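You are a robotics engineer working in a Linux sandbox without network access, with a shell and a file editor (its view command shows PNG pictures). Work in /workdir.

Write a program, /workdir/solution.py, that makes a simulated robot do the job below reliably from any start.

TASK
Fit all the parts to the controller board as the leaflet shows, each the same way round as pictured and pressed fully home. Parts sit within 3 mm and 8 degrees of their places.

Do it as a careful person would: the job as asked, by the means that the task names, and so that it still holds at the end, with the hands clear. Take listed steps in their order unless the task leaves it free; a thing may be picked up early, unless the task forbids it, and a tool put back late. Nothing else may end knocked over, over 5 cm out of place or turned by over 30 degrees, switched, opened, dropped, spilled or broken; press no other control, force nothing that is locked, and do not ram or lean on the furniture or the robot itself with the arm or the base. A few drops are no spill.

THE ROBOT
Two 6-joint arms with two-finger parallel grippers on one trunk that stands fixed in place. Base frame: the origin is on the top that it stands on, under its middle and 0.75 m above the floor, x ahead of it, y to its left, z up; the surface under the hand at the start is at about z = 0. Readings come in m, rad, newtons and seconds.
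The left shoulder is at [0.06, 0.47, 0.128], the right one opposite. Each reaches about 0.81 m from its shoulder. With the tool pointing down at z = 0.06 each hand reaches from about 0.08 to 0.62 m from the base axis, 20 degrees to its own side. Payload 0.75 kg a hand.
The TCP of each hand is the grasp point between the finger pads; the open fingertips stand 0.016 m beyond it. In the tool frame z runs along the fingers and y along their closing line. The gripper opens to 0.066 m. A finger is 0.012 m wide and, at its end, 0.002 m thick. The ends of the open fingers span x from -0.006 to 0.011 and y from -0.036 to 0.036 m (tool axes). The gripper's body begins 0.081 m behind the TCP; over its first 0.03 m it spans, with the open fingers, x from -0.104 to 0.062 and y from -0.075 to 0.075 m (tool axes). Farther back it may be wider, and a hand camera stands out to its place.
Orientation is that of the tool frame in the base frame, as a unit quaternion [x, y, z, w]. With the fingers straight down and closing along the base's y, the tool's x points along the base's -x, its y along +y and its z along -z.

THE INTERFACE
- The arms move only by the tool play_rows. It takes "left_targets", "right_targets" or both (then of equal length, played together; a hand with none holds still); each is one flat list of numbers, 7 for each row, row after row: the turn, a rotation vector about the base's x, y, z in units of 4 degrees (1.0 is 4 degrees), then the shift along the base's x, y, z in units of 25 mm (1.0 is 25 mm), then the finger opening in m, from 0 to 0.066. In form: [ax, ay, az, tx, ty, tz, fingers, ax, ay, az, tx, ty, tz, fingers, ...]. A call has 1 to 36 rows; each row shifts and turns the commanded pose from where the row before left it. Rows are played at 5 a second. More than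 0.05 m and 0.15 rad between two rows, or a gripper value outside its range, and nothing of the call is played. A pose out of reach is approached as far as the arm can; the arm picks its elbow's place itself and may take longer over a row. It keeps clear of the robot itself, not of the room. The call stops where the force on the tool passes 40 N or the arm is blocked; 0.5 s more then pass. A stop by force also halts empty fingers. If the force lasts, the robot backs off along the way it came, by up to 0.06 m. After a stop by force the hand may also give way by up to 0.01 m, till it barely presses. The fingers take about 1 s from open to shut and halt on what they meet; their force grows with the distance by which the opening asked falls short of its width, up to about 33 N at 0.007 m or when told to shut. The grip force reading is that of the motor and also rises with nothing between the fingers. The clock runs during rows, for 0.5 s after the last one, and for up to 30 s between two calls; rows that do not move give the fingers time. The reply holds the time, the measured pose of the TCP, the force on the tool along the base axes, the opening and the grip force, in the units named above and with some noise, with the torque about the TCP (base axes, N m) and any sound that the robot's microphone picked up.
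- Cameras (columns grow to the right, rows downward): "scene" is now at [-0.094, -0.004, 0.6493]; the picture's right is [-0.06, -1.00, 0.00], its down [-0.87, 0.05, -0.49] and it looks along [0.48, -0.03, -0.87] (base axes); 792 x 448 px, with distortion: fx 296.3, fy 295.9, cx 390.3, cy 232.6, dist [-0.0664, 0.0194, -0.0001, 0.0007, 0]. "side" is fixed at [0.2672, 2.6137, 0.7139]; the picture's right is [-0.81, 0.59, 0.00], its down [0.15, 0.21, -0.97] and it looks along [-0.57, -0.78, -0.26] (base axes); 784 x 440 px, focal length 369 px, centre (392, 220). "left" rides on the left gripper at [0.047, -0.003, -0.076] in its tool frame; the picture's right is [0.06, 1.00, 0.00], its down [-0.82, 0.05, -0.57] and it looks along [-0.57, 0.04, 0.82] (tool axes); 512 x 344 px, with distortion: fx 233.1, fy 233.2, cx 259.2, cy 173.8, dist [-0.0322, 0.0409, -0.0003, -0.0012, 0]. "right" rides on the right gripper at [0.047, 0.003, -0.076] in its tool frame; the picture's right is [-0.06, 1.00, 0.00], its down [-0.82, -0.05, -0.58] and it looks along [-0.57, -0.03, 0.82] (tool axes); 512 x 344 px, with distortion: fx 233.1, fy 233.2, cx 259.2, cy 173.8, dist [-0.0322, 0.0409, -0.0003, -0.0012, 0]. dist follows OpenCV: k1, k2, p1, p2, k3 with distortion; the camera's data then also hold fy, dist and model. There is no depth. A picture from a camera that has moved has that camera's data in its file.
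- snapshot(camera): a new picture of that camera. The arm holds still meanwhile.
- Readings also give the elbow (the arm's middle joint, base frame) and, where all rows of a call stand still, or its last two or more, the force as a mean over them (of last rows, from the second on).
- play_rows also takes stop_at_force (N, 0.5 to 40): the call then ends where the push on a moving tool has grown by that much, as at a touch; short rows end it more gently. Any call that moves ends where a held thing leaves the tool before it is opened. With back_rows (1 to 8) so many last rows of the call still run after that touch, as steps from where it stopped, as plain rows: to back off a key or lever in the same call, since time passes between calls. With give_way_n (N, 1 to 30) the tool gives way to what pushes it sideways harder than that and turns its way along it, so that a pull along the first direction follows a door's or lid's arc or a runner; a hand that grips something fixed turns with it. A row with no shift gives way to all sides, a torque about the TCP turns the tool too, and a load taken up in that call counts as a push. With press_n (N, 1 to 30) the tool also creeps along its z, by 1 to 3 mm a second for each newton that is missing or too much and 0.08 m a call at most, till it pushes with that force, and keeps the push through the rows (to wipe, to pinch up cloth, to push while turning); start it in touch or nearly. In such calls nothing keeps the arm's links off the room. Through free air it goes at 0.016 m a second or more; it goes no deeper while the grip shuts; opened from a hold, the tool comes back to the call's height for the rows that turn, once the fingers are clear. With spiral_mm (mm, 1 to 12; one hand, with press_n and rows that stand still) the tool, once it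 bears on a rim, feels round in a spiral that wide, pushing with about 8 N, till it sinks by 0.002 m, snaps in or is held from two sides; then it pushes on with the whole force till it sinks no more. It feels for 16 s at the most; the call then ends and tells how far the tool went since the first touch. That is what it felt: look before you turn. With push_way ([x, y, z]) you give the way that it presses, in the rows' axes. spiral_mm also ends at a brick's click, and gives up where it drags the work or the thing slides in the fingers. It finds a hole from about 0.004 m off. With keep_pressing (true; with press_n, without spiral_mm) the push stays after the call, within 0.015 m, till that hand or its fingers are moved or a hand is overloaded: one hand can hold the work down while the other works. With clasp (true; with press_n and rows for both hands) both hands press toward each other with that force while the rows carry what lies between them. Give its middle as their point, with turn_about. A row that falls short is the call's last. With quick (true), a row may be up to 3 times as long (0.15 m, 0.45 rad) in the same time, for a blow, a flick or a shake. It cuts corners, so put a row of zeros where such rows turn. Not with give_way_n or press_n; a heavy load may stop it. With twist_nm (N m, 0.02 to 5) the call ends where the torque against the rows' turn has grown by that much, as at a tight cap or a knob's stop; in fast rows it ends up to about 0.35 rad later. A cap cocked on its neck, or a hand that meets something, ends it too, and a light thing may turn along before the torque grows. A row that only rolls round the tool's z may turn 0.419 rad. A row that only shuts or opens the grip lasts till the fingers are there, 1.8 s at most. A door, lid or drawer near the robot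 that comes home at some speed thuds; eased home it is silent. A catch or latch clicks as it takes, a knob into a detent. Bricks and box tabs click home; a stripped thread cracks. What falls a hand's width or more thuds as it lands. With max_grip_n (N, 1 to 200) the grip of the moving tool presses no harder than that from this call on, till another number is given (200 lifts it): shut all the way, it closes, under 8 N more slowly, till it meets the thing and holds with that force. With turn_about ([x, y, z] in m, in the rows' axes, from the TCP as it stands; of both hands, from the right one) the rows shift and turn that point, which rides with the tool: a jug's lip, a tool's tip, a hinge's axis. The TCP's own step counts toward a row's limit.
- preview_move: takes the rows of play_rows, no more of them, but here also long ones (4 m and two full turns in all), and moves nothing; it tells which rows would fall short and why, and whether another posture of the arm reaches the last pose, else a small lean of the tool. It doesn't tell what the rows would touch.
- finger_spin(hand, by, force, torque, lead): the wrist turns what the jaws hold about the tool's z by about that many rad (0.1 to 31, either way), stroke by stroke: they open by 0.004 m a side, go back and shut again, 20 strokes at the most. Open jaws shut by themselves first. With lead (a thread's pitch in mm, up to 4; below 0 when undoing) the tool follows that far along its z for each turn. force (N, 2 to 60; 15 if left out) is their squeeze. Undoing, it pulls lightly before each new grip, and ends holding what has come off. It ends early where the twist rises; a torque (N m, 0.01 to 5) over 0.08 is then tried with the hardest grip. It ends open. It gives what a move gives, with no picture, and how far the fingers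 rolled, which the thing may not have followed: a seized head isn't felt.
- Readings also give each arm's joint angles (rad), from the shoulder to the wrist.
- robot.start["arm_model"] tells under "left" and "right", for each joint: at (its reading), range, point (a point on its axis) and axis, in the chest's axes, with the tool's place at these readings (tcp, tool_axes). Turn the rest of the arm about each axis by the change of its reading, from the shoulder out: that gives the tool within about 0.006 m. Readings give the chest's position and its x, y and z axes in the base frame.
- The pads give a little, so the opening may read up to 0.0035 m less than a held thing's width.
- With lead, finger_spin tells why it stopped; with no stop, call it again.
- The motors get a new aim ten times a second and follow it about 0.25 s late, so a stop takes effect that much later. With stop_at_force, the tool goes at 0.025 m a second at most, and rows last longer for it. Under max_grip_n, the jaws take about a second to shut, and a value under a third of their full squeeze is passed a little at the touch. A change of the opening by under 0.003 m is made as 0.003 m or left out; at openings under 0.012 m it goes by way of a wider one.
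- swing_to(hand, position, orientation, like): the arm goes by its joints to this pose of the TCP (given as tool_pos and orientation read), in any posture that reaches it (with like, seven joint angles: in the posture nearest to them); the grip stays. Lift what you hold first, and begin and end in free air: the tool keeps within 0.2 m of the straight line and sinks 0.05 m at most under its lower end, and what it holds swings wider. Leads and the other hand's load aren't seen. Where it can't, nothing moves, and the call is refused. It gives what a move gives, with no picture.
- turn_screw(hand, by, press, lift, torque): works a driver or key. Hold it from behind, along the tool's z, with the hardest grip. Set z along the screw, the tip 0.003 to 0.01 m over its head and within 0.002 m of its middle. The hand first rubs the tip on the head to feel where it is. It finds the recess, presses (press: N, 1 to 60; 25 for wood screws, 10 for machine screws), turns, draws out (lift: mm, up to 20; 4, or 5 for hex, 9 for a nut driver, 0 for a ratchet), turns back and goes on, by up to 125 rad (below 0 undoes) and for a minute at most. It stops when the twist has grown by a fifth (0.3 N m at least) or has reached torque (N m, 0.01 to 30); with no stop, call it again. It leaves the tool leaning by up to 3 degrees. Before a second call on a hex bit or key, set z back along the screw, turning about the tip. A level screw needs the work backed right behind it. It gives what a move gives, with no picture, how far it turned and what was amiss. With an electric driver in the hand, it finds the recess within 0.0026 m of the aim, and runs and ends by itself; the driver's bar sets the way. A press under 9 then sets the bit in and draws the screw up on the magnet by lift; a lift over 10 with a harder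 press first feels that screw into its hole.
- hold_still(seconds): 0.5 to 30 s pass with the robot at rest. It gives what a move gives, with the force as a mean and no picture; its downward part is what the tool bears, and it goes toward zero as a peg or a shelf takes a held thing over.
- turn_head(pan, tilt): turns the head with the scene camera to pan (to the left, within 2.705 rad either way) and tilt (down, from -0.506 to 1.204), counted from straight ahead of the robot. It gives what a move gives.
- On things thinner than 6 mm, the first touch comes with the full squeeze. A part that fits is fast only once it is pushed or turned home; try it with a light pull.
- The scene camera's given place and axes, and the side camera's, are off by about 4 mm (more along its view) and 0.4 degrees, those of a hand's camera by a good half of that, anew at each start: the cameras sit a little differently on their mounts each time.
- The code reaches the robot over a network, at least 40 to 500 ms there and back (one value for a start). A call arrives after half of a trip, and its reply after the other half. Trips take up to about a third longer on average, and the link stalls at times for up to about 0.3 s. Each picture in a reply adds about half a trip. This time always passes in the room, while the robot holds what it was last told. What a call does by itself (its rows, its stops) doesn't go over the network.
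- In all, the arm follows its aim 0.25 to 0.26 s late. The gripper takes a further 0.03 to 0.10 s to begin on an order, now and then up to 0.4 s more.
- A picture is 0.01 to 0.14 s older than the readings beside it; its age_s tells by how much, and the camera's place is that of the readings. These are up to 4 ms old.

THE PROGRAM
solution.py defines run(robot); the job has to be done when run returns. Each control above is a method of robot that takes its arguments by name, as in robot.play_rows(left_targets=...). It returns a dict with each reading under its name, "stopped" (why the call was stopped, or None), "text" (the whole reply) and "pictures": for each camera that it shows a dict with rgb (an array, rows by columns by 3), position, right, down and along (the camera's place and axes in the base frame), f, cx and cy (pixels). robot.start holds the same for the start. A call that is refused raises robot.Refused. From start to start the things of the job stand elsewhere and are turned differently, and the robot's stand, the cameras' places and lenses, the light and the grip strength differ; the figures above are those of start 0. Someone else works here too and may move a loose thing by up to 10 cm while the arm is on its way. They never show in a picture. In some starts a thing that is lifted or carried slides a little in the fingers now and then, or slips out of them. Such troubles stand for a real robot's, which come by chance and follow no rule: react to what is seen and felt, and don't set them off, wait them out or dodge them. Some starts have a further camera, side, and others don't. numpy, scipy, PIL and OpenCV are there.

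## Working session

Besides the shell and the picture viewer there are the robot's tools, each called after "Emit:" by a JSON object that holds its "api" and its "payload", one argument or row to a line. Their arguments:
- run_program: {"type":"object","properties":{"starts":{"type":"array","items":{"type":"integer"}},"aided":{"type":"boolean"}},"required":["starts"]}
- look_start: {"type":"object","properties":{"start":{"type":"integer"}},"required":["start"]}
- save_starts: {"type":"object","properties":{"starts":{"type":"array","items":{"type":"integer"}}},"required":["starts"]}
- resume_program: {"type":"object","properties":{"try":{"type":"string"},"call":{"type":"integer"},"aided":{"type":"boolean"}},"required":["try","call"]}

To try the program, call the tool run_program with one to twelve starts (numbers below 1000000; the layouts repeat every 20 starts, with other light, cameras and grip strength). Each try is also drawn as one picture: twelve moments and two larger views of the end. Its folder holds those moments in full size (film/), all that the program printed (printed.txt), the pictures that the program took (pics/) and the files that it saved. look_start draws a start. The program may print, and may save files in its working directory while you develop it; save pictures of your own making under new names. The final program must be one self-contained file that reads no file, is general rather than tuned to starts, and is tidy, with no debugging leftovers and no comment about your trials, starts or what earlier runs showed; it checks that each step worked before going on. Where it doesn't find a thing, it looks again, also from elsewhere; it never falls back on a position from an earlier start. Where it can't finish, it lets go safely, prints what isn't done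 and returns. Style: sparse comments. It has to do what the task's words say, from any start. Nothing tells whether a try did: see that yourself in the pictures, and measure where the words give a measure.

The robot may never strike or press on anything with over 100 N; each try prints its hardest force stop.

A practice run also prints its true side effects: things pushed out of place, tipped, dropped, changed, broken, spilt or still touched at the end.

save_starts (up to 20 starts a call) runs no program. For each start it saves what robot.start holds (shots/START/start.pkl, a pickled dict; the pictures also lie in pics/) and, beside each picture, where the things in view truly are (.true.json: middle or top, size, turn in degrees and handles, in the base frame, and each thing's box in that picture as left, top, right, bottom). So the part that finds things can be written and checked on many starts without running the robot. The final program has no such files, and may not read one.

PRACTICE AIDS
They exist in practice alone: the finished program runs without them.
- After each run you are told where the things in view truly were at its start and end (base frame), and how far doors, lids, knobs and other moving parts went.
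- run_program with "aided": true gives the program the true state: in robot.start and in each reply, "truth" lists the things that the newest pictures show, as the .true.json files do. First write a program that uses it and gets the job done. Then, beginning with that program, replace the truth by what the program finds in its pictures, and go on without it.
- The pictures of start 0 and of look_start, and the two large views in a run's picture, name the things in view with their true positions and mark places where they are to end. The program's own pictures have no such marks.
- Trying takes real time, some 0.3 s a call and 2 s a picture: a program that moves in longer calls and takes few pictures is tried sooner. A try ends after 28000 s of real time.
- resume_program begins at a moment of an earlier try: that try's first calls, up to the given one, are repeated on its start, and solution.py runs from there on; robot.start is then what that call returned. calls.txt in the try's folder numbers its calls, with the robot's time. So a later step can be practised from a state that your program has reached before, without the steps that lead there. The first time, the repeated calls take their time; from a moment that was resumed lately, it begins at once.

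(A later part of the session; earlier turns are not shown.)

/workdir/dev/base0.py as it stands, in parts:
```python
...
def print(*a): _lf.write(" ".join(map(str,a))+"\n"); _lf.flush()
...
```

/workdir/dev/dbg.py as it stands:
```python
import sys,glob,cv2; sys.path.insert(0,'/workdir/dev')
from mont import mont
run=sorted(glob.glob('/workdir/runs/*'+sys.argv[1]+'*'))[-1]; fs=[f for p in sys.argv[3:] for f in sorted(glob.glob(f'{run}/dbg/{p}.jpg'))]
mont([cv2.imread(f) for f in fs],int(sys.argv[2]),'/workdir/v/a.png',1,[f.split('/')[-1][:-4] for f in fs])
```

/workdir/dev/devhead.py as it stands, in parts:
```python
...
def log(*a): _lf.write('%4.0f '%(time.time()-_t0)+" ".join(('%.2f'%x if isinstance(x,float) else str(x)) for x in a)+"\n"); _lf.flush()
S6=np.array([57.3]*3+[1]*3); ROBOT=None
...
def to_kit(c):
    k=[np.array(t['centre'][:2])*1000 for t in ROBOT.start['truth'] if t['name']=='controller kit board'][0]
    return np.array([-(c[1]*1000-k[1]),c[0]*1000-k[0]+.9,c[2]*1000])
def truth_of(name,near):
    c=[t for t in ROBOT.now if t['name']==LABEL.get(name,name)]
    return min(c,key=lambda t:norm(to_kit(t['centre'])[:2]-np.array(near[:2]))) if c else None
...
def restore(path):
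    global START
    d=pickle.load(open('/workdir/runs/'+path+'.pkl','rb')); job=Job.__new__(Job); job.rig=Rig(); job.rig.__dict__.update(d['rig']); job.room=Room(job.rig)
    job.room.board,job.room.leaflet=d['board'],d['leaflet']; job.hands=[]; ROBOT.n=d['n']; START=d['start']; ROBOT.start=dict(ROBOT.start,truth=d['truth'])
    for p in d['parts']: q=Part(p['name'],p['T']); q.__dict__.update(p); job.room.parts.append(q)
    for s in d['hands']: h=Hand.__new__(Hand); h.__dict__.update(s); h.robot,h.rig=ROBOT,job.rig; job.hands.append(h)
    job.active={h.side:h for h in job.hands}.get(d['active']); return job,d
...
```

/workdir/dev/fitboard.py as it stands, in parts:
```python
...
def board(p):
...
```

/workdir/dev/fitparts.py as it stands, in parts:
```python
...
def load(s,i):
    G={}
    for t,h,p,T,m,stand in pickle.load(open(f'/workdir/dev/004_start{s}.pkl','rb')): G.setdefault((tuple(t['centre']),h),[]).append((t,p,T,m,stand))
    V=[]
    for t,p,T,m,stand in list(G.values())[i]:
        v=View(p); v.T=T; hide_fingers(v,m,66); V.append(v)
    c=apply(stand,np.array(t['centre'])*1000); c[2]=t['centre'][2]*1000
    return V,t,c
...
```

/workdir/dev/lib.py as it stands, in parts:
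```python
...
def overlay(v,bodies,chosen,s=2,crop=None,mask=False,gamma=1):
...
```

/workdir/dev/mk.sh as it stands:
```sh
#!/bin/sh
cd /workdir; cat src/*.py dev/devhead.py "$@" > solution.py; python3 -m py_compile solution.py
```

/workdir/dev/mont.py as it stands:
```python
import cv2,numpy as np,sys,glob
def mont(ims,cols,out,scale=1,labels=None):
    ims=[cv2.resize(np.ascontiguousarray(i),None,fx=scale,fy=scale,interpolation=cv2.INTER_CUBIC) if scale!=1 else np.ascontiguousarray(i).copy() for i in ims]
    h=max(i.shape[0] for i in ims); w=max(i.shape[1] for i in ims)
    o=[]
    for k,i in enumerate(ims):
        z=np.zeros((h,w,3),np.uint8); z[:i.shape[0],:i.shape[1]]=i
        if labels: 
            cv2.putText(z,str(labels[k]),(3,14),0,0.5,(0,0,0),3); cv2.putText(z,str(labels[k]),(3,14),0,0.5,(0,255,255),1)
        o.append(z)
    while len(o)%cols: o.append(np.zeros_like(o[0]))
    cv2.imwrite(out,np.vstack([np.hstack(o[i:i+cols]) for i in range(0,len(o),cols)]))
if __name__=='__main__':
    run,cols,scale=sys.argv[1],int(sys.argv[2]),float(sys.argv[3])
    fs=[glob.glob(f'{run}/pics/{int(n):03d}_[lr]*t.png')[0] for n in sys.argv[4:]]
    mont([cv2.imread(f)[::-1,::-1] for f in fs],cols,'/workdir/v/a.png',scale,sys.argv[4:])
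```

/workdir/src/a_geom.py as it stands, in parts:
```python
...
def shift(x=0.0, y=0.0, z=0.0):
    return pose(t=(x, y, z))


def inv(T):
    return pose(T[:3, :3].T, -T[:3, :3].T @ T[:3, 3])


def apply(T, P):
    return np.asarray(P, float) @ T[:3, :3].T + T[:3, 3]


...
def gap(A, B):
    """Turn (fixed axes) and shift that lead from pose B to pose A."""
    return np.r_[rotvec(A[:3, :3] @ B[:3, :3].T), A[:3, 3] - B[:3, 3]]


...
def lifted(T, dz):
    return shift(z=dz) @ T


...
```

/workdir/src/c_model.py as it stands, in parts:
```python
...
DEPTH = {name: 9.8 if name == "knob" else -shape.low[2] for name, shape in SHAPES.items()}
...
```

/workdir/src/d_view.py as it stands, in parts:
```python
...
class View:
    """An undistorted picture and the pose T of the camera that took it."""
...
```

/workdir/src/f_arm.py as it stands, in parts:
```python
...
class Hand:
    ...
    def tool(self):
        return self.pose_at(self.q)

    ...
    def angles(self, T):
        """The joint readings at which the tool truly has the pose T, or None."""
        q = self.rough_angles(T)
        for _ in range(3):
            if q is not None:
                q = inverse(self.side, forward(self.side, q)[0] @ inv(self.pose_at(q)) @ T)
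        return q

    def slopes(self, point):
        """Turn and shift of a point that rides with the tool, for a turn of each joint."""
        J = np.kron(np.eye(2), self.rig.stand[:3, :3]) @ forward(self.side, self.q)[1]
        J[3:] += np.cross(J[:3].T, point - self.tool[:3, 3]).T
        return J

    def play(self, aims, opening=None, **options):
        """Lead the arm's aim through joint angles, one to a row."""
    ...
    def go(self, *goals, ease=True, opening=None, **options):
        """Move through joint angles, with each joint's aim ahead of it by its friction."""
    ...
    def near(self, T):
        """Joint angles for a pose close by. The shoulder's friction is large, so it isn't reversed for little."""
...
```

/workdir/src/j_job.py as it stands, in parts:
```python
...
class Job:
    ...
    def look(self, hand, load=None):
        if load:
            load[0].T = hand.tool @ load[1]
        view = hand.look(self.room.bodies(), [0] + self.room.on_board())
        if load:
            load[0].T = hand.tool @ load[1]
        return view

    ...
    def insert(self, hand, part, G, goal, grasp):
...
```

```bash
cd /workdir; cat > dev/pk.py <<'EOF'
import sys; sys.path.insert(0,'/workdir/dev')
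from lib import *
ims=[];lab=[]
for f in sorted(glob.glob(f'/workdir/runs/{sys.argv[1]}*/pecks_*.pkl')):
    name,D=pickle.load(open(f,'rb')); im=np.full((340,340,3),255,np.uint8); P=lambda p:(int(170+p[0]*65),int(170-p[1]*65))
    for a in(-2,-1,0,1,2): cv2.line(im,P((a,-3)),P((a,3)),(210,)*3 if a else (150,)*3); cv2.line(im,P((-3,a)),P((3,a)),(210,)*3 if a else (150,)*3)
    for k,d in enumerate(D):
        z=d[7]; c=(0,160,0) if z<-1.8 else (0,0,255) if z>-.8 else (0,160,255)
        cv2.line(im,P(d[:2]),P(d[5:7]),c,1,cv2.LINE_AA); cv2.circle(im,P(d[5:7]),3,c,-1)
    ims.append(im); lab.append(name+' '+f.split('/')[-2][4:])
mont(ims,3,'/workdir/v/a.png',1,lab)
EOF
python3 dev/pk.py 019; for s in 5 8 18 10 3 0; do echo == $s; grep -E 'hover|contact|CHECK|down' runs/019_start$s/log.txt | cut -c1-200; grep peck runs/019_start$s/log.txt | head -9 | cut -c8-; done
```

```text
== 5
  84    hover [ 0.1 -0.6 -0.1 -0.3 -0.3 12.5] board [ 0.   0.   0.1 -0.  -0.1  0. ]
  84 CHECKPOINT 34
  84    down [-0.01  1.37  1.53 -0.07 -2.9   0.17] band [ 2.35 10.33  5.    3.    3.2   2.3 ] q [ 0.91  0.33  1.69 -0.05  1.13  2.46]
  99    contact fit 0.45 was [ 0.32 -0.12  0.15 -0.26 -0.1  -1.38] now [ 0.41 -0.81  0.28 -0.59 -0.11 -0.05] | err [ 0.15 -0.08  1.34] yaw 0/0 tilt 1/0
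 143    contact fit 0.46 was [ 0.1   0.07 -0.14  0.71 -0.14 -0.3 ] now [ 0.26 -0.55 -0.07  0.78 -0.06 -0.05] | err [-0.4   0.02  1.35] yaw 0/0 tilt 1/1
 193    contact fit 0.46 was [ 0.13 -0.02  0.11 -0.24 -0.33 -0.37] now [ 0.45 -0.61  0.18 -0.15 -0.15 -0.05] | err [-0.37 -0.12  1.34] yaw 0/0 tilt 1/1
 peck  0 [0. 0.] -> [-0.17  0.54  0.14 -2.33 -2.07 -0.44] [-4.  4.  9.]  
 peck  1 [0. 0.] -> [ 0.18 -0.03  0.15  0.26  0.6  -1.84] [-2.  1.  7.] IN 
 peck  2 [ 0. -0.] -> [ 0.34 -0.15  0.17 -0.12  0.72 -1.07] [-3.  2.  6.]  
 peck  3 [0.5  0.25] -> [-0.09 -0.18 -0.01  0.45  1.23  0.37] [ 0. -0.  6.]  
 peck  4 [-0.3   0.32] -> [-0.07 -0.07  0.05 -1.24  1.29  0.31] [-2.  2. 10.]  
 peck  5 [0.2  0.16] -> [ 0.11  0.03  0.12  0.26  1.05 -1.35] [-4.  2.  8.]  
 peck  6 [0.02 0.3 ] -> [-0.07 -0.1   0.05  0.44  1.14 -0.29] [-0.  1.  6.]  
 peck  7 [-0.41 -0.09] -> [ 0.14 -0.07 -0.07  0.14  1.21 -0.2 ] [ 1. -1.  6.]  
 peck  8 [-0.27  0.33] -> [-0.28  0.11  0.02 -1.4  -0.86  0.45] [-1.  1.  9.]  
== 8
 128    hover [-0.7 -0.7 -0.5 -3.6 -0.8 13.9] board [ 0.  0.  0.  0. -0.  0.]
 128 CHECKPOINT 48
 128    down [-0.    1.29  1.53  0.06 -2.81 -0.16] band [ 2.38 11.05  5.    3.    3.2   2.3 ] q [1.03 0.39 1.61 0.05 1.15 2.6 ]
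 144    contact fit 0.46 was [-0.17 -0.2  -0.14  0.98 -1.9   2.27] now [-0.02  0.12  0.16  1.83 -1.99  0.02] | err [-0.12 -0.08  0.14] yaw 0/0 tilt 0/0
 peck  0 [0. 0.] -> [ 0.12  0.42  0.06 -1.96  1.5   0.91] [-1.  2. 15.]  
 peck  1 [0. 0.] -> [ 0.34  0.41 -0.09 -1.43  1.57  1.  ] [ 3. -1.  8.]  
 peck  2 [ 0. -0.] -> [-0.08 -0.34 -0.12  0.19 -0.49  2.47] [-1.  1. 15.]  
 peck  3 [0.5  0.25] -> [ 0.09  0.06  0.27 -0.49  1.86 -1.5 ] [ 2. -1. 10.]  
 peck  4 [-0.3   0.32] -> [ 0.05  0.04  0.35 -0.73  1.85 -1.44] [-0. -0. 11.]  
 peck  5 [0.2  0.16] -> [ 0.08  0.12 -0.1  -0.6   1.98 -1.62] [ 3. -3. 10.]  
 peck  6 [0.02 0.3 ] -> [ 0.14 -0.14 -0.02 -0.41  1.94 -1.41] [ 0.  0. 10.]  
 peck  7 [-0.41 -0.09] -> [ 0.09 -0.03  0.01 -0.52  1.84 -1.63] [-3.  2. 10.]  
 peck  8 [-0.27  0.33] -> [ 0.04  0.03 -0.27 -0.71  1.9  -1.92] [-3.  4. 11.] IN 
== 18
  51    hover [ 0.2  0.1  0.1  5.4  1.4 11.5] board [ 0.   0.  -0.1 -0.1  0.   0. ]
  51 CHECKPOINT 22
  51    down [ 0.    1.11  1.57 -0.02 -2.68  0.09] band [ 2.47 13.27  5.    3.    3.2   2.3 ] q [-0.87  0.55  1.35 -0.03  1.27  2.24]
  68    contact fit 0.44 was [-0.25  0.24  0.49  0.88  0.39  1.  ] now [0.03 0.53 0.73 0.73 0.03 0.  ] | err [-0.22  0.44  1.33] yaw 1/0 tilt 1/2
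 118    contact fit 0.48 was [ 0.32 -0.58  0.36  4.49  3.1   0.75] now [ 0.85  0.13  0.37  4.38  2.64 -0.  ] | err [-0.65  0.01  0.32] yaw 0/0 tilt 1/2
 178    contact fit 0.44 was [-0.02 -0.11  0.19  1.46  0.2   0.32] now [ 0.1   0.5  -0.06  1.35 -0.09 -0.01] | err [-0.59 -0.47  0.31] yaw -0/0 tilt 1/1
 peck  0 [0. 0.] -> [ 0.22 -0.17 -0.39  0.46 -0.86  1.85] [ 7.  5. 14.]  
 peck  1 [0. 0.] -> [-0.2   0.2  -0.43 -1.26 -2.21  1.99] [-6. -6. 11.]  
 peck  2 [ 0. -0.] -> [-0.38  0.4   0.42 -1.71 -0.77  0.78] [-3. -4. 14.]  
 peck  3 [0.5  0.25] -> [ 0.32  0.08 -0.12 -2.02 -0.95 -0.32] [ 5.  3. 14.]  
 peck  4 [-0.3   0.32] -> [ 0.08 -0.02 -0.03 -3.88  3.3   1.03] [ 3.  4. 15.]  
 peck  5 [0.2  0.16] -> [-0.08  0.32  0.39 -2.24 -0.12 -0.27] [-3. -2. 12.]  
 peck  6 [0.02 0.3 ] -> [ 0.31 -0.35 -0.08  0.18  1.18  0.93] [ 1. -0. 14.]  
 peck  7 [-0.41 -0.09] -> [ 0.03  0.04  0.09 -1.16  0.01  0.9 ] [ 4.  3. 15.]  
 peck  8 [-0.27  0.33] -> [ 0.15 -0.23  0.13  1.74  0.26  1.16] [ 5.  5. 13.]  
== 10
  65    hover [ 0.2 -1.9 -0.5  1.9 -0.3 16.1] board [ 0.  0. -0.  0. -0.  0.]
  65 CHECKPOINT 23
  65    down [ 0.    0.54  2.34  0.01 -2.87 -0.15] band [ 2.6 16.7  5.   3.   3.2  2.3] q [-1.09  0.87  0.81  0.07  1.55 -2.62]
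  83    contact fit 0.34 was [0.02 0.01 0.16 0.37 0.17 2.28] now [-0.03  1.14  1.34  0.24  0.11  0.02] | err [1.4  0.23 2.49] yaw 1/1 tilt 1/9
 133    contact fit 0.40 was [ 0.04 -0.08  0.2   2.81  0.15  0.23] now [-0.02  0.92  0.1   2.44  0.22  0.02] | err [0.59 0.35 2.49] yaw 0/0 tilt 1/9
 195    contact fit 0.43 was [ 0.22 -0.19  0.03  1.53  0.15 -0.98] now [ 0.17  1.5  -0.18  1.18  0.25  0.09] | err [ 0.42 -0.6   2.56] yaw -0/-1 tilt 2/9
 peck  0 [0. 0.] -> [ 0.23 -0.46 -0.08 -0.78 -0.03  4.64] [ 1.  1. 14.]  
 peck  1 [0. 0.] -> [-0.15 -0.17  0.18 -0.41 -0.22  2.69] [ 2.  1. 12.]  
 peck  2 [ 0. -0.] -> [-0.06  0.04  0.11 -0.9  -0.1   2.67] [ 8.  5. 13.]  
 peck  3 [0.5  0.25] -> [ 0.24 -0.14  0.5  -1.47 -0.25  0.04] [10.  6. 12.]  
 peck  4 [-0.3   0.32] -> [ 0.03  0.67 -0.04 -3.99  0.01  0.27] [-10.  -6.  11.]  
 peck  5 [0.2  0.16] -> [ 0.01  0.11 -0.04 -0.78  0.04 -0.1 ] [ 9.  4. 13.]  
 peck  6 [0.02 0.3 ] -> [-0.1   0.41 -0.02 -0.78  0.09 -0.05] [-2. -1. 12.]  
 peck  7 [-0.41 -0.09] -> [-0.06  0.17  0.06 -0.74  0.1  -0.16] [ 6.  3. 15.]  
 peck  8 [-0.27  0.33] -> [ 0.06 -0.2  -0.04  1.42 -0.02  0.47] [ 4.  1. 10.]  
== 3
  81    hover [-0.1  0.2  0.   2.1 -0.4 11.7] board [ 0.  0.  0.  0. -0.  0.]
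  81 CHECKPOINT 33
  81    down [ 0.    1.72  0.87  1.28 -1.72 -2.32] band [ 2.47 13.33  5.    3.    3.2   2.3 ] q [-1.32  0.5   1.63  0.86  0.97  1.32]
  96    contact fit 0.63 was [ 0.01 -0.08 -0.39  3.74 -0.09 -0.22] now [-0.18 -0.1  -0.08  3.7  -0.25  0.01] | err [-0.32 -0.13  0.86] yaw 180/179 tilt 0/1
 139    contact fit 0.55 was [ 0.54 -0.16 -0.29  3.74  0.94 -0.02] now [ 0.61 -0.16 -0.33  3.68  0.96  0.01] | err [-0.35 -0.06  0.86] yaw 180/179 tilt 1/1
 188    contact fit 0.59 was [-0.24  0.37  0.25  0.87 -0.82 -0.38] now [-0.36  0.37  0.13  0.85 -0.95  0.01] | err [-0.09  0.19  0.86] yaw -180/-180 tilt 1/0
 peck  0 [0. 0.] -> [-0.04 -0.27  0.22 -2.08  0.25 -1.53] [ 1. -0.  5.]  
 peck  1 [0. 0.] -> [ 0.11  0.16  0.07 -1.75  0.73 -0.8 ] [-6. -3.  7.]  
 peck  2 [ 0. -0.] -> [ 0.01 -0.06 -0.38  1.33  0.38 -0.27] [-0. -2.  6.]  
 peck  3 [0.5  0.25] -> [-0.08  0.02  0.32 -3.53  0.1  -0.26] [ 0. -1.  5.]  
 peck  4 [-0.3   0.32] -> [-0.2   0.05  0.36 -3.16  0.06 -0.89] [ 1. -0.  5.]  
 peck  5 [0.2  0.16] -> [-0.17  0.37  0.09 -2.55  0.16 -2.86] [ 1. -0.  2.] IN 
 peck  6 [0.02 0.3 ] -> [ 0.07  0.11  0.38 -1.45  0.34 -0.83] [-3. -3.  7.]  
 peck  7 [-0.41 -0.09] -> [ 0.   -0.04  0.02 -1.2  -0.14 -0.49] [ 1. -2.  5.]  
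 peck  8 [-0.27  0.33] -> [-0.01  0.23  0.11 -1.05 -0.01 -0.33] [-1. -3.  7.]  
== 0
  52    hover [-0.2 -0.   0.4 -0.9  2.9 16. ] board [ 0.  0.  0. -0.  0.  0.]
  52 CHECKPOINT 22
  52    down [-0.    1.51  1.51  0.03 -3.02 -0.08] band [2.28 9.   5.   3.   3.2  2.3 ] q [ 0.97  0.24  1.83  0.02  1.07 -2.13]
  66    contact fit 0.43 was [-0.11 -0.3   0.14  0.71  0.6   4.82] now [-0.46 -0.24  0.13  0.57 -1.66  0.03] | err [ 0.67 -0.49 -0.17] yaw 0/-4 tilt 1/2
 peck  0 [0. 0.] -> [ 0.85  1.21 -0.77 -2.14  1.51  5.51] [ 1.  1. 22.]  
 peck  1 [0. 0.] -> [ 0.15  0.13  0.04 -0.06 -0.48  5.08] [ 5. -2. 19.]  
 peck  2 [ 0. -0.] -> [-0.14 -0.19  0.2  -1.06 -1.    4.83] [ 3. -1. 21.]  
 peck  3 [0.5  0.25] -> [-0.11  0.23 -0.08 -2.24 -3.65  0.01] [ 1. -1. 21.]  
 peck  4 [-0.3   0.32] -> [-0.33 -0.52 -0.07 -1.47 -2.12 -8.64] [-4.  3.  6.] IN 
 peck  5 [0.2  0.16] -> [-0.46 -0.56 -0.06 -1.11 -2.28 -8.21] [-2.  1.  5.] IN 
 peck  6 [0.02 0.3 ] -> [-0.45 -0.5   0.17 -1.42 -2.37 -7.63] [-2.  2.  5.] IN 
 peck  7 [-0.41 -0.09] -> [-0.55 -0.68  0.08 -1.71 -2.37 -8.41] [-1.  2.  6.] IN 
 peck  8 [-0.27  0.33] -> [-0.63 -0.76  0.03 -1.33 -2.52 -8.42] [ 2. -1.  5.] IN 
```

View /workdir/v/a.png

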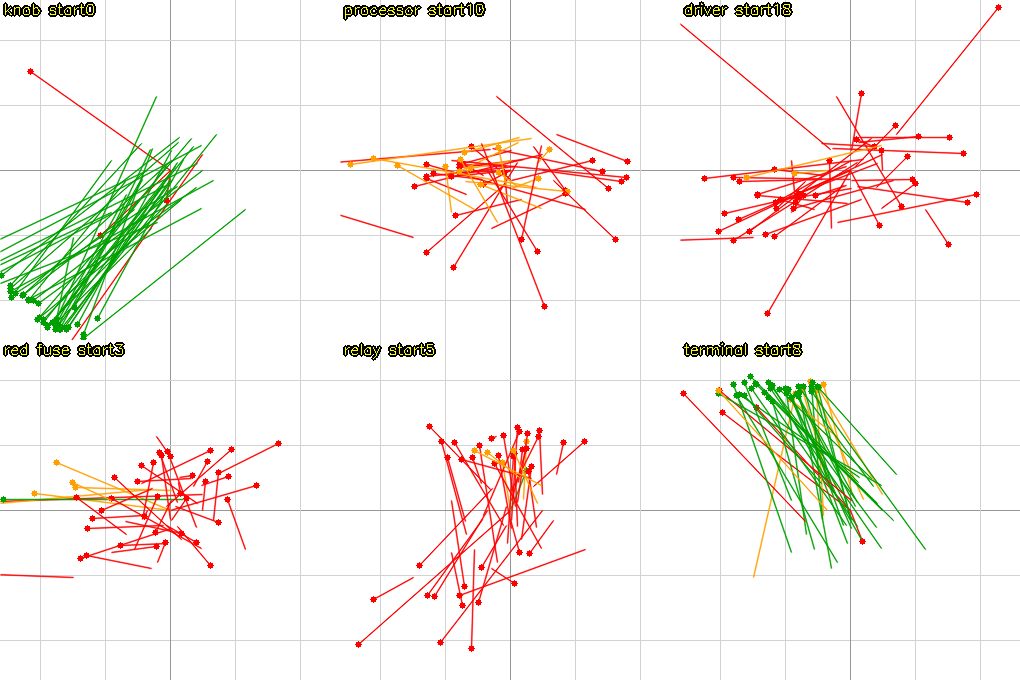

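```bash
cd /workdir; python3 - <<'EOF'
import pickle,glob,numpy as np
np.set_printoptions(precision=1,suppress=True,linewidth=250)
for s in (5,8,18,10,3):
    name,D=pickle.load(open(glob.glob(f'runs/019_start{s}/pecks*')[0],'rb'))
    print(name)
    for c,n in((5,'x'),(6,'y'),(7,'z'),(10,'Fz')): print(' ',n,' '.join('%4.1f'%v for v in D[:36,c]))
EOF
python3 dev/dbg.py 019_start10 4 '*hand' '*touch'; cp v/a.png v/b.png; python3 dev/dbg.py 019_start5 4 '*touch';  cp v/a.png v/c.png; python3 dev/dbg.py 019_start0 4 '*'; python3 -c "
import cv2,numpy as np
I=[cv2.imread('/workdir/v/%s.png'%c) for c in 'bca']; W=max(i.shape[1] for i in I)
cv2.imwrite('/workdir/v/a.png',np.vstack([np.pad(i,((0,0),(0,W-i.shape[1]),(0,0))) for i in I]))"
```

```text
relay
  x -2.3  0.3 -0.1  0.4 -1.2  0.3  0.4  0.1 -1.4  0.1 -1.3  0.1  0.8 -2.1 -0.8  0.3 -0.8 -0.3  1.2  0.1 -0.1 -1.1  0.1 -0.5 -0.2 -0.8  0.3  0.3 -0.2 -1.1 -1.0  0.2 -0.6  0.1  0.2 -0.7
  y -2.1  0.6  0.7  1.2  1.3  1.1  1.1  1.2 -0.9  1.3 -1.3 -0.7  1.0 -1.4  1.0  1.2 -1.3  1.1  1.1 -1.1  1.1  1.1  0.8 -1.4  0.8  0.8  0.7  0.6  0.7 -2.0  0.8  0.9 -2.1  0.9  0.9 -1.2
  z -0.4 -1.8 -1.1  0.4  0.3 -1.3 -0.3 -0.2  0.5  0.3  0.5  0.5 -0.2  0.8  0.4 -0.5  0.7  0.3  0.0  0.8  0.5  0.7 -0.2  0.8 -0.0  0.1 -0.2 -0.6 -0.5  0.5  0.2 -0.2  0.5 -0.6 -0.4  0.4
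  Fz  8.7  7.0  5.6  5.6  9.9  7.6  5.8  6.2  8.6  5.8 10.4 10.0  6.6  8.5  5.2  6.5 11.3  5.4  7.5 10.2  5.9  5.1  6.3 11.7  7.4  8.9  6.6  6.0  6.9 13.5 11.2  6.8 12.6  7.4  6.8 10.8
terminal
  x -2.0 -1.4  0.2 -0.5 -0.7 -0.6 -0.4 -0.5 -0.7 -0.6 -0.6 -0.5 -0.5 -0.8 -0.8 -0.8 -0.6 -0.9 -0.8 -0.8 -0.8 -1.0 -0.9 -1.0 -0.9 -1.1 -1.2 -1.2 -1.2 -1.3 -2.6 -2.0 -1.2 -1.3 -1.5 -1.6
  y  1.5  1.6 -0.5  1.9  1.9  2.0  1.9  1.8  1.9  2.0  1.9  1.9  1.9  1.8  1.8  1.7  1.8  1.7  1.9  1.8  1.8  1.8  1.7  1.9  1.9  1.9  1.9  2.0  1.9  1.8  1.8  1.8  1.7  1.7  2.0  2.0
  z  0.9  1.0  2.5 -1.5 -1.4 -1.6 -1.4 -1.6 -1.9 -2.5 -2.8 -2.4 -2.5 -1.2 -2.4 -2.2 -2.8 -1.8 -3.2 -3.1 -2.7 -2.4 -2.9 -2.3 -2.5 -2.1 -2.3 -2.3 -2.9 -2.6 -0.1 -0.6 -1.9 -2.3 -3.3 -2.8
  Fz 14.7  8.4 15.3  9.9 10.6  9.8  9.8 10.3 11.2 10.3 11.0 10.4 11.2 15.7 11.4  8.7 12.8 12.7 13.2 12.7 12.2 12.0 13.5 14.0 11.7 12.8 14.6 13.9 13.9 12.9 18.8 14.9 13.0 10.9 13.6 13.6
driver
  x  0.5 -1.3 -1.7 -2.0 -3.9 -2.2  0.2 -1.2  1.7  1.0 -1.7 -1.8  2.3 -3.2 -1.2 -1.8  1.5  0.8  0.1 -0.3  0.7 -1.9 -1.4 -1.4 -0.8 -1.5 -1.3  0.9  1.0  0.5 -1.1 -1.1 -1.1  1.8  1.1 -0.8
  y -0.9 -2.2 -0.8 -0.9  3.3 -0.1  1.2  0.0  0.3 -0.1 -0.2 -0.1  2.5 -1.1 -1.0 -1.1 -1.1 -0.6  0.5  0.1  0.7 -0.7 -0.4 -0.4 -0.4 -0.9 -1.0  0.2 -0.2  0.3 -0.6 -0.5 -0.5 -0.5  0.5 -0.5
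  z  1.9  2.0  0.8 -0.3  1.0 -0.3  0.9  0.9  1.2  0.9 -0.1 -0.5  0.9 -0.0  0.4 -0.6  0.9  0.6  0.6  0.5  0.4 -0.7  0.1 -0.1  0.4 -0.1  0.1  0.3  0.3  0.2  0.2  0.1  0.1  0.2  0.2  0.0
  Fz 14.1 11.3 13.6 13.7 14.8 12.2 14.3 15.0 13.0 11.9 13.5  9.5 14.1 11.3 12.0 11.6 15.0 13.5 14.1 15.2 15.4 11.6 14.4 13.3 13.4 13.7 14.8 14.2 14.5 13.8 14.8 16.0 15.0 13.0 13.9 13.4
processor
  x -0.8 -0.4 -0.9 -1.5 -4.0 -0.8 -0.8 -0.7  1.4  1.3 -1.2 -0.6  1.8 -3.4 -1.3 -0.9 -1.3  1.5  0.9  0.9 -1.3 -1.3 -0.1 -0.8  0.4 -2.4 -0.8 -2.1 -0.5  1.7  0.9 -0.6 -1.7 -0.2 -0.8  1.8
  y -0.0 -0.2 -0.1 -0.2  0.0  0.0  0.1  0.1 -0.0  0.1 -0.1  0.4  0.1 -0.5 -1.3 -1.5  0.1 -0.3 -0.3 -0.4 -0.1 -0.1 -0.0  0.1 -0.1  0.1 -0.7  0.2 -0.2 -0.2 -0.3  0.0  0.1 -0.0 -0.0 -0.1
  z  4.6  2.7  2.7  0.0  0.3 -0.1 -0.1 -0.2  0.5 -0.2 -0.1 -0.2  0.6 -0.1  4.6  4.5 -0.3 -0.0  0.6 -0.6 -0.6 -0.6 -0.7 -0.6 -0.9 -1.1  3.7 -1.2 -1.3 -0.2 -1.0 -1.1 -1.2 -1.4 -1.1  0.3
  Fz 13.7 12.0 13.5 11.9 10.5 13.3 11.9 15.3  9.9 13.2 14.6 13.7 13.2 13.0 16.8 16.7  8.7 11.5 11.3 13.0 12.2 12.3 11.6 12.2 12.6  7.9  6.6 10.3 12.9 12.6 12.3 13.8  8.1 11.1  8.2  9.2
red fuse
  x -2.1 -1.7  1.3 -3.5 -3.2 -2.6 -1.5 -1.2 -1.1  0.2 -0.3 -0.1  1.7 -4.0 -1.3 -0.2  0.9  0.0  0.6 -1.3  0.7 -1.4 -0.8  0.9 -1.4 -0.5 -0.9 -0.0 -0.9  0.6  0.2 -0.2 -0.2  0.6  0.2 -1.5
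  y  0.2  0.7  0.4  0.1  0.1  0.2  0.3 -0.1 -0.0  0.2  0.7  0.8  1.0 -0.9 -0.3  0.9  0.2  0.8  0.8 -0.7 -0.2  0.2 -0.5  0.9 -0.7  0.4  0.5  0.9  0.2  0.4 -0.4 -0.4  0.2 -0.9  0.2  0.4
  z -1.5 -0.8 -0.3 -0.3 -0.9 -2.9 -0.8 -0.5 -0.3  0.0  0.1  0.1 -0.2  0.4 -0.2 -0.2  0.1  0.2  0.2 -0.3  0.1 -0.4  0.1  0.0 -0.5  0.1 -0.2 -0.0 -0.2 -0.1  0.4 -0.0 -0.0  0.0  0.0 -0.9
  Fz  5.2  7.1  6.0  5.2  5.1  2.0  6.5  5.3  7.1  5.7  6.2  6.4  5.4  4.9  5.7  5.4  6.1  5.4  4.4  5.5  5.9  3.6  5.7  6.7  5.6  4.5  5.7  4.5  5.4  4.5  5.0  4.4  4.6  4.9  5.6  3.9
```

View /workdir/v/a.png

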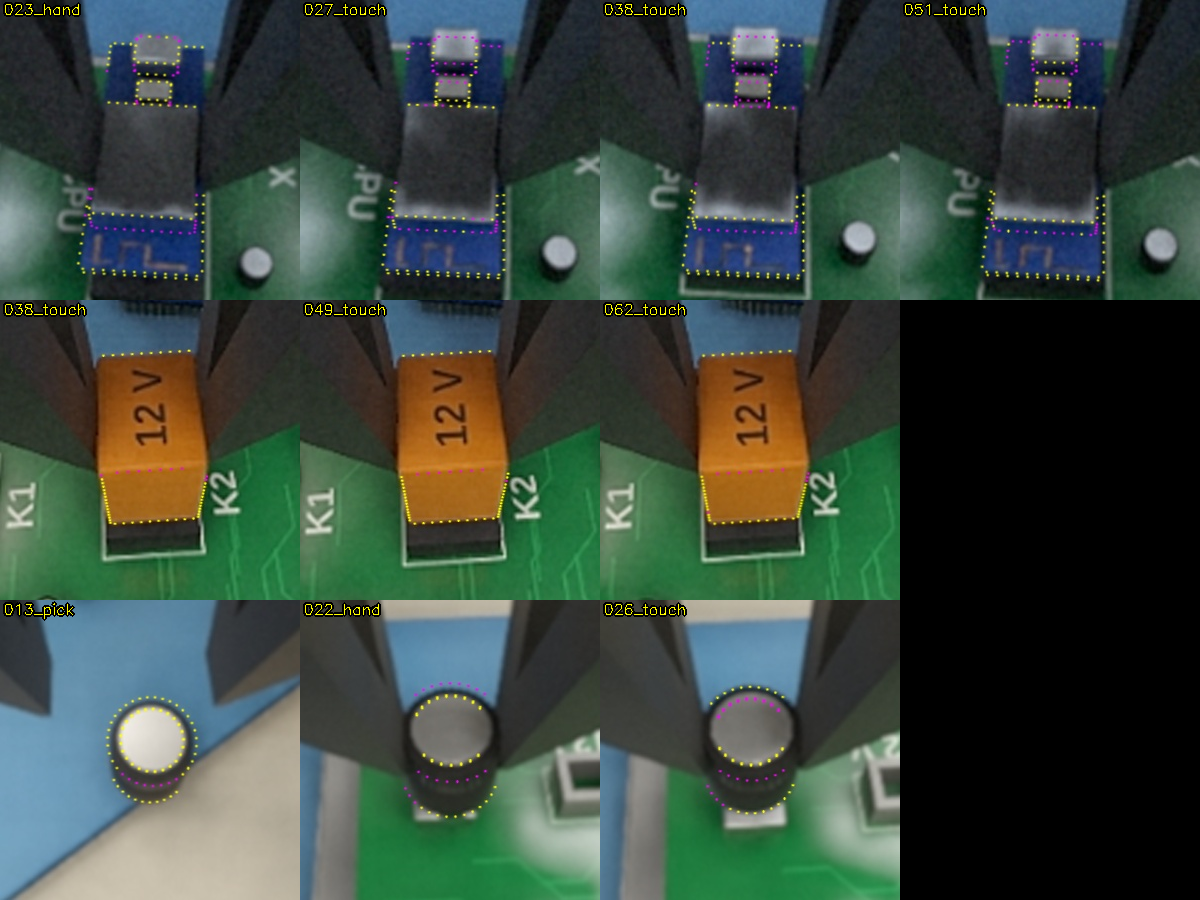

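```bash
cd /workdir; cat dev/fitparts.py | head -50; python3 dev/dbg.py 019_start3 4 '*hand' '*touch'; cp v/a.png v/b.png;  python3 dev/dbg.py 019_start8 4 '*'; python3 -c "
import cv2,numpy as np
I=[cv2.imread('/workdir/v/%s.png'%c) for c in 'ba']; W=max(i.shape[1] for i in I)
cv2.imwrite('/workdir/v/a.png',np.vstack([np.pad(i,((0,0),(0,W-i.shape[1]),(0,0))) for i in I])[:1500])"
```

```text
exec(open('/workdir/dev/lib.py').read())
def span(c,x0,x1,sy,z0,z1,y=0): return box(c,(x0+x1)/2,y,x1-x0,sy,z0,z1)
def O(p): return type('o',(),p)
def headers(g,n):
    return [box('black',0,s*g.py,g.hl,g.hw,0,g.hz) for s in(-1,1)]+[box('gold',(i-(n-1)/2)*2.54,s*g.py,.7,.7,-g.pl,0) for s in(-1,1) for i in range(n)]
def processor(p):
    g=O(p); return [box('navy',g.bx,0,g.bl,g.bw,g.hz,g.bz),span('metal',g.s0,g.s1,g.sw,g.bz,g.sz),span('metal',g.u0,g.u1,g.uw,g.bz,g.uz),span('silk',g.k0,g.k1,g.kw,g.bz,g.kz)]+headers(g,15)
def driver(p):
    g=O(p); return [box('red',0,0,g.bl,g.bw,g.hz,g.bz),span('red',g.s0,g.s1,g.sw,g.bz,g.sz),span('metal',g.u0,g.u1,g.uw,g.bz,g.uz)]+headers(g,8)
def relay(p):
    g=O(p); return [box('orange',0,0,g.bl,g.bw,0,g.bz)]+[box('metal',a*g.px,b*g.py,g.pw,g.pt,-g.pl,0) for a in(-1,1) for b in(-1,1)]
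def fuse(c):
    def f(p):
        g=O(p); return [box(c,0,0,g.bl,g.bw,0,g.bz),box(c,0,0,g.cl,g.cw,g.bz,g.cz)]+[box('metal',a*g.px,0,g.pw,g.pt,-g.pl,0) for a in(-1,1)]
    return f
def plug(c,n,inner):
    def f(p):
        g=O(p); X=(np.arange(n)-(n-1)/2)*g.pitch
        return [box(c,0,g.by,g.bl,g.bw,0,g.bz),box(c,0,0,g.pw,g.pt,-g.pl,0)]+[mark('hole',x,g.hy,g.hl,g.hw,g.bz) for x in X]+[box('metal',x,g.by-g.bw/2-g.st/2,g.sd,g.st,g.sz-g.sd/2,g.sz+g.sd/2) for x in X]
    return f
MODELS={'processor':(processor,dict(py=7.62,hl=38.1,hw=2.5,hz=2.5,pl=6,bx=0,bl=44,bw=18,bz=4.1,s0=-3,s1=16,sw=14,sz=10,u0=-21,u1=-15,uw=7.5,uz=7,k0=-11,k1=-7,kw=5,kz=6),'hl hw hz pl bx bl bw bz s0 s1 sw sz u0 u1 uw uz k0 k1 kw kz py'),
 'driver':(driver,dict(py=6.35,hl=20.3,hw=2.5,hz=2.5,pl=6,bl=20.3,bw=15.2,bz=4.1,s0=-5,s1=8.5,sw=13,sz=17,u0=-9.5,u1=-6,uw=7,uz=8),'py hl hw hz pl bl bw bz s0 s1 sw sz u0 u1 uw uz'),
 'relay':(relay,dict(bl=20,bw=16,bz=22,px=3.6,py=4,pw=4.8,pt=.8,pl=9.5),'bl bw bz px py pw pl'),
 'red':(fuse('red'),dict(bl=18.5,bw=4.4,bz=10.5,cl=19,cw=5,cz=12.5,px=4.6,pw=5.2,pt=.7,pl=6.5),'bl bw bz cl cw cz px pw pl'),
 'blue':(fuse('blue'),dict(bl=18.5,bw=4.4,bz=10.5,cl=19,cw=5,cz=12.5,px=4.6,pw=5.2,pt=.7,pl=6.5),'bl bw bz cl cw cz px pw pl'),
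 'terminal':(plug('green',4,'pit'),dict(by=0,bl=21,bw=13.5,bz=14,pw=19.4,pt=5.8,pl=8,pitch=5.08,hy=0,hl=3,hw=4,st=.4,sd=3,sz=9.5),'by bl bw bz pw pt pl hy hl hw sd sz'),
 'power':(plug('grey',2,'shadow'),dict(by=0,bl=11,bw=13.5,bz=14,pw=9.3,pt=5.8,pl=8,pitch=5.08,hy=0,hl=3,hw=4,st=.4,sd=3,sz=9.5),'by bl bw bz pw pt pl hy hl hw sd sz')}
INST={'processor':[(5,0),(7,0)],'driver':[(5,1),(5,2),(7,1),(7,2),(7,3)],'relay':[(5,3),(5,4),(7,4)],'red':[(5,5)],'blue':[(5,6)],'terminal':[(5,7),(5,8),(7,6),(7,7)],'power':[(5,9)]}
def load(s,i):
    G={}
    for t,h,p,T,m,stand in pickle.load(open(f'/workdir/dev/004_start{s}.pkl','rb')): G.setdefault((tuple(t['centre']),h),[]).append((t,p,T,m,stand))
    V=[]
    for t,p,T,m,stand in list(G.values())[i]:
        v=View(p); v.T=T; hide_fingers(v,m,66); V.append(v)
    c=apply(stand,np.array(t['centre'])*1000); c[2]=t['centre'][2]*1000
    return V,t,c
def init(V,t,c,sh):
    best=None
    if t['tilt'] in(0,180): C=[rot(EZ,t['yaw']+90)@rot(EX,t['tilt'])]
    elif 'power' in t['name']: C=[rot(EZ,a)@rot(EY,s*90) for a in range(0,360,15) for s in(-1,1)]
    else: C=[rot(EZ,t['yaw']+90)@rot(EX,s*t['tilt']) for s in(-1,1)]
    for R in C:
        T=shift(*c)@R; f=Fit(V[::(3 if len(C)>2 else 1)],[(KIT,np.eye(4)),(sh,T@shift(*-sh.centre))],[1],T,stiffness(4,2),(6,4,3,2))
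        if best is None or f.support>best.support: best=f
    print(t['name'],'q %.2f'%best.quality,best.T[:3,3]-c); return best.T@shift(*-sh.centre)
def jointfit(I,make,p,free,sched=(4,3,3,2,2,2,2)):
    p0=dict(p); p=dict(p); like=Shape(make(p),1.2); n=len(free); N=n+6*len(I)
    for V,T in I:
        for v in V: v.T0=v.T; v.d=np.zeros(3)
    for it,reach in enumerate(sched):
```

View /workdir/v/a.png

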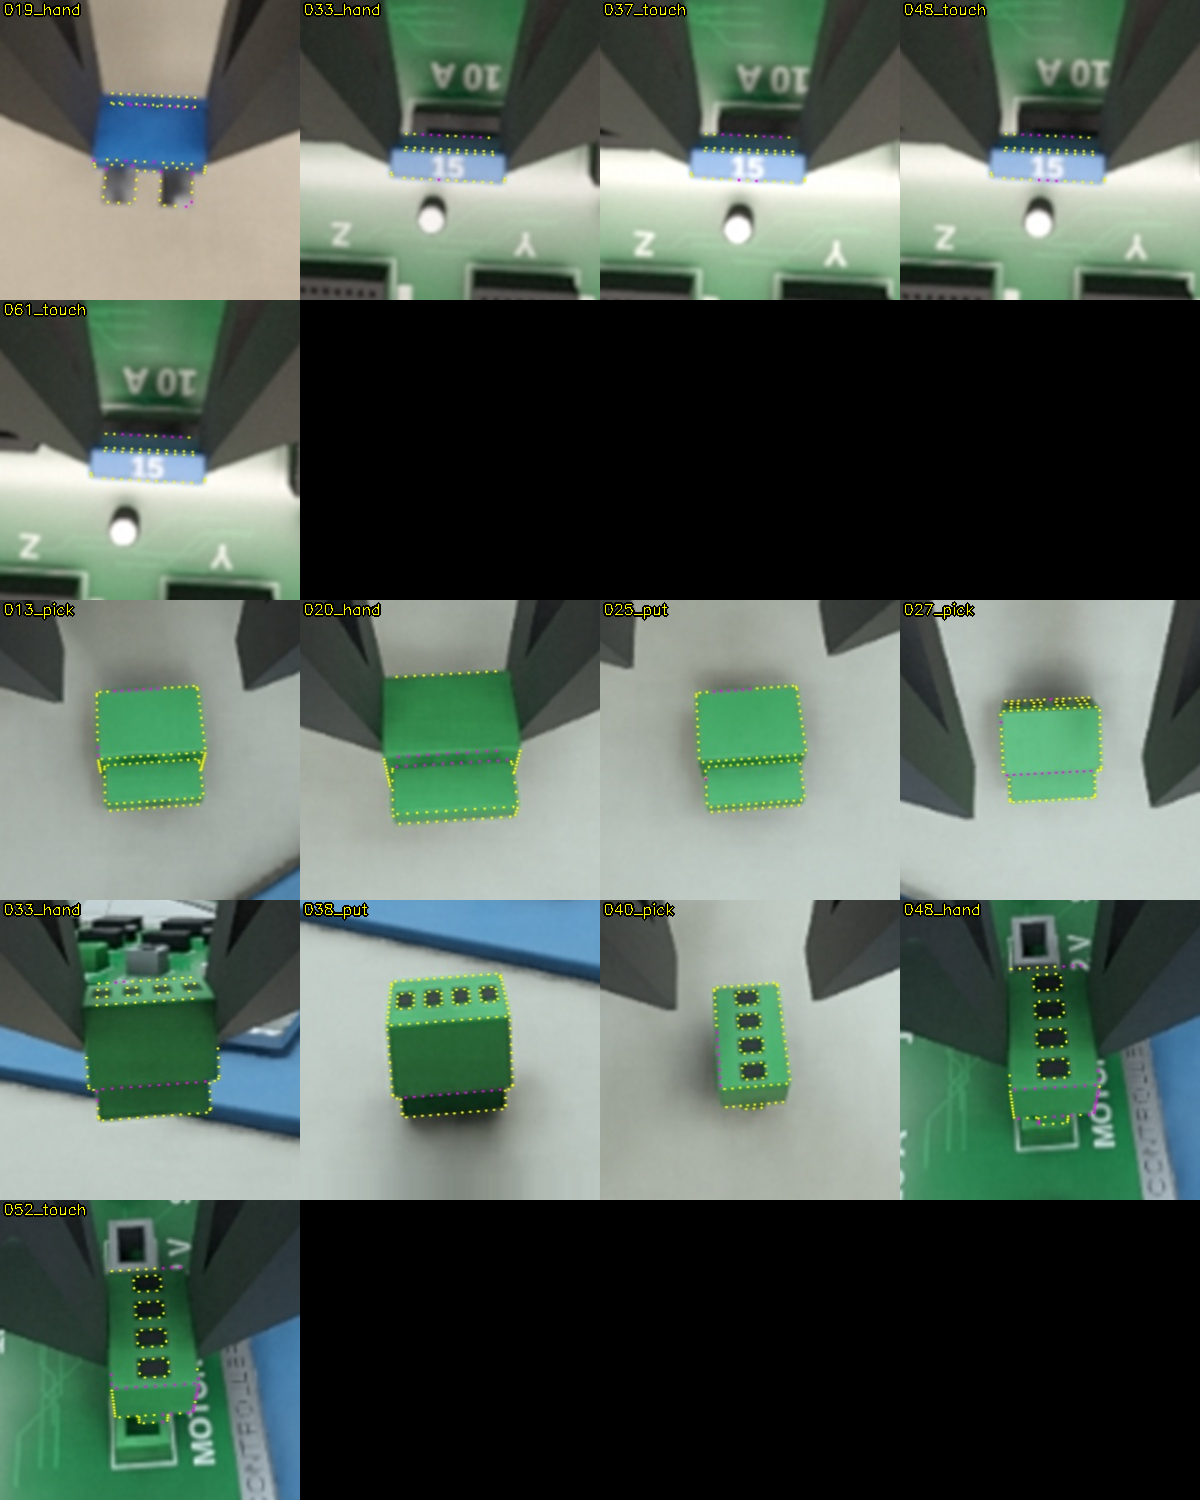

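```bash
cd /workdir; grep -E 'in hand|seen|gripped' runs/019_start8/log.txt | cut -c1-220; ls runs/019_start8/pics | tr '\n' ' '; cat > dev/t20.py <<'EOF'
exec(open('/workdir/dev/lib.py').read())
G={}
ims=[]
for s,idx in((5,(7,8)),(7,(6,7))):
    G={}
    for t,h,p,T,m,stand in pickle.load(open(f'/workdir/dev/004_start{s}.pkl','rb')): G.setdefault((tuple(t['centre']),h),[]).append((t,p,T,m,stand))
    for i in idx[:1]:
        for t,p,T,m,stand in list(G.values())[i][:12]:
            v=View(p); v.T=T; c=apply(stand,np.array(t['centre'])*1000); c[2]=t['centre'][2]*1000
            ims.append(overlay(v,[],[],s=3,crop=(c,66),gamma=.7))
mont(ims,6,'/workdir/v/a.png')
EOF
python3 dev/t20.py
```

```text
  40    seen 0.55 kit 0.35 moved [ 0.2 -1.4 -0. ] | err [ 0.2 -1.4 -0. ] yaw 65/65 tilt 90/90
  44    gripped 20.00 of 21.10 miss [ 0.2  0.   0.4  0.1 -1.2 -0.1]
  60    in hand 0.63 [ 0.  -0.1 -0.1  0.9 -0.1 -0.2] slid 0.64 [-0.  -2.7 -0.1  1.1 -0.1 -0.4] | err [ 0.6 -1.4 -0.3] yaw 30/30 tilt 90/90
  79    seen 0.58 kit 0.63 moved [0.5 0.1 0. ] | err [ 0.1 -1.  -0. ] yaw 30/30 tilt 90/90
  84    gripped 20.00 of 21.10 miss [ 0.2 -0.  -0.3  1.5  1.3  0.1]
  95    in hand 0.27 [ 0.   0.1 -0.1 -0.3 -0.2 -0.4] slid 0.67 [ 0.1 -1.2 -0.7  1.9 -0.2 -0.1] | err [ 0.5 -0.8  0.4] yaw -150/-150 tilt 1/1
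 108    seen 0.61 kit 0.39 moved [-0.2  0.6 -0.1] | err [ 0.6  0.1 -0.1] yaw -150/-150 tilt 0/0
 114    gripped 12.90 of 13.50 miss [-0.5  0.2  0.1  0.6  0.2 -0.6]
 128    in hand 0.15 [-0.  -0.   0.   0.4  0.2  0.1] slid 0.43 [ 0.2 -0.7  0.2  2.6  0.  -1. ] | err [-0.6  0.2  2.5] yaw -0/0 tilt 1/1
000_left.json 000_left.png 000_right.json 000_right.png 000_scene.json 000_scene.png 000_side.json 000_side.png 003_right.json 003_right.png 006_right.json 006_right.png 008_right.json 008_right.png 011_right.json 011_right.png 013_right.json 013_right.png 016_right.json 016_right.png 025_right.json 025_right.png 032_right.json 032_right.png 035_right.json 035_right.png 043_right.json 043_right.png 049_right.json 049_right.png 052_right.json 052_right.png 062_right.json 062_right.png 067_right.json 067_right.png 
```

View /workdir/v/a.png

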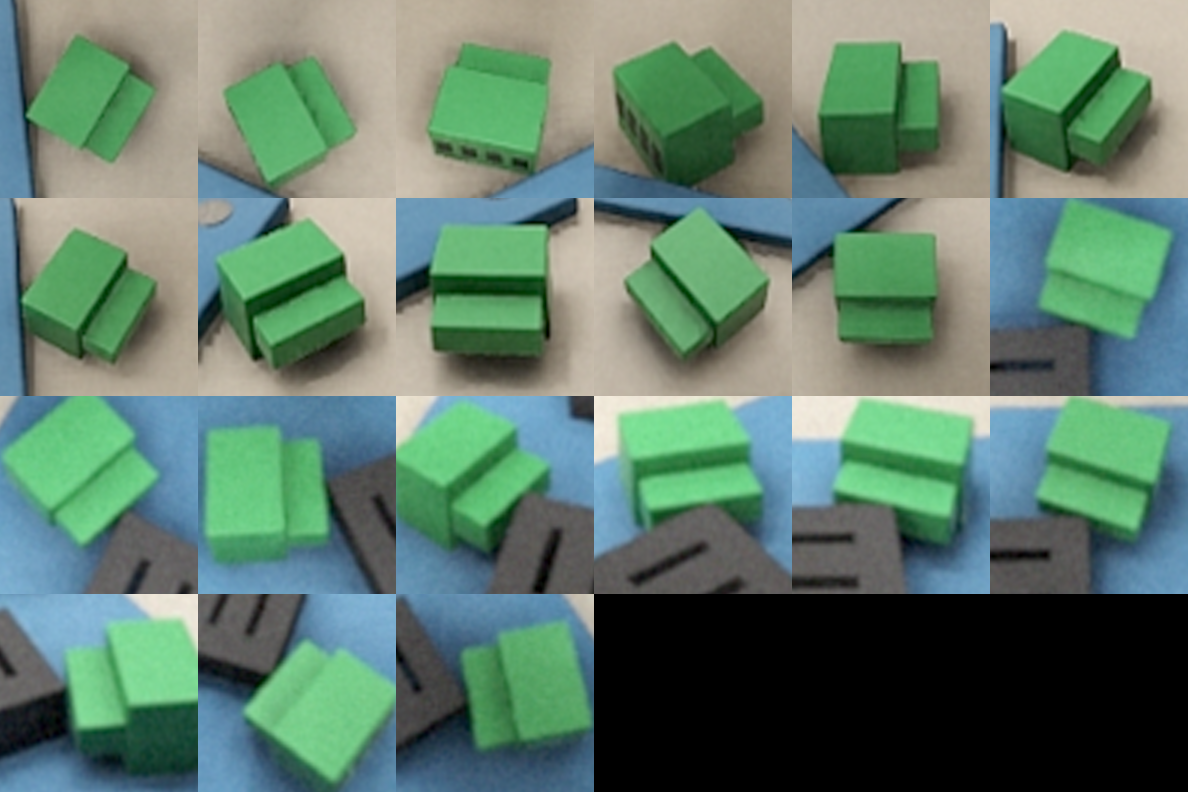

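```bash
cd /workdir; cat > dev/exp_q.py <<'EOF'
def main(robot):
    np.set_printoptions(precision=2,suppress=True,linewidth=200)
    job,d=restore('019_start8/ck_48'); room=job.room; hand=job.hands[d['side']=='right']; part=room.parts[d['part']]; G=d['G']; place=d['place']; depth=DEPTH[part.name]
    job.rig.learn=lambda *a:None; tip=shift(z=-depth); drift0=hand.drift.copy(); at0=hand.seen_at
    def probe(label):
        hand.drift,hand.seen_at=drift0,at0
        e=hand.tool@G@tip; q=hand.q
        v=job.look(hand,(part,G)); s=hand.tool@G@tip; hand.drift,hand.seen_at=drift0,at0; e2=hand.tool@G@tip
        t=truth_of(part.name,s[:3,3]); c=to_kit(t['centre'])-apply(s@inv(tip),part.shape.centre)
        log('%-8s'%label,'enc',gap(e,lifted(room.board@place,0))[3:],'crept',gap(e2,e)[3:],'cam-enc',gap(s,e2)*S6,'truth-cam',c.round(1),'F',hand.force.round(0),'q %.2f'%v.fit.quality)
    home=hand.angles(lifted(room.board@place,depth+14)@inv(G))
    for j in range(5):
        for s in(1,-1):
            hand.go(home+s*np.eye(6)[j]*(.04 if j in(0,3,4) else .022),home); probe('q%d %+d'%(j,s))
    T=shift(0,4.5)@lifted(room.board@place,depth)@inv(G)
    hand.go(hand.near(lifted(T,6))); probe('above')
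    hand.go(hand.near(lifted(T,1))); probe('near')
    for i in range(6):
        y=-hand.slopes(apply(hand.tool@G,[0,0,-depth]))[5]/hand.SPRING; a=hand.q+hand.lag+4*y
        hand.play([a]); hand.lag=a-hand.q; probe('press%d'%i)
EOF
dev/mk.sh dev/exp_q.py; sed -n 46,50p runs/019_start8/calls.txt | cut -c1-150
```

```text
46 108.5 s play_rows
47 110.5 s play_rows
48 110.6 s snapshot
49 114.3 s play_rows
50 117.1 s play_rows
```

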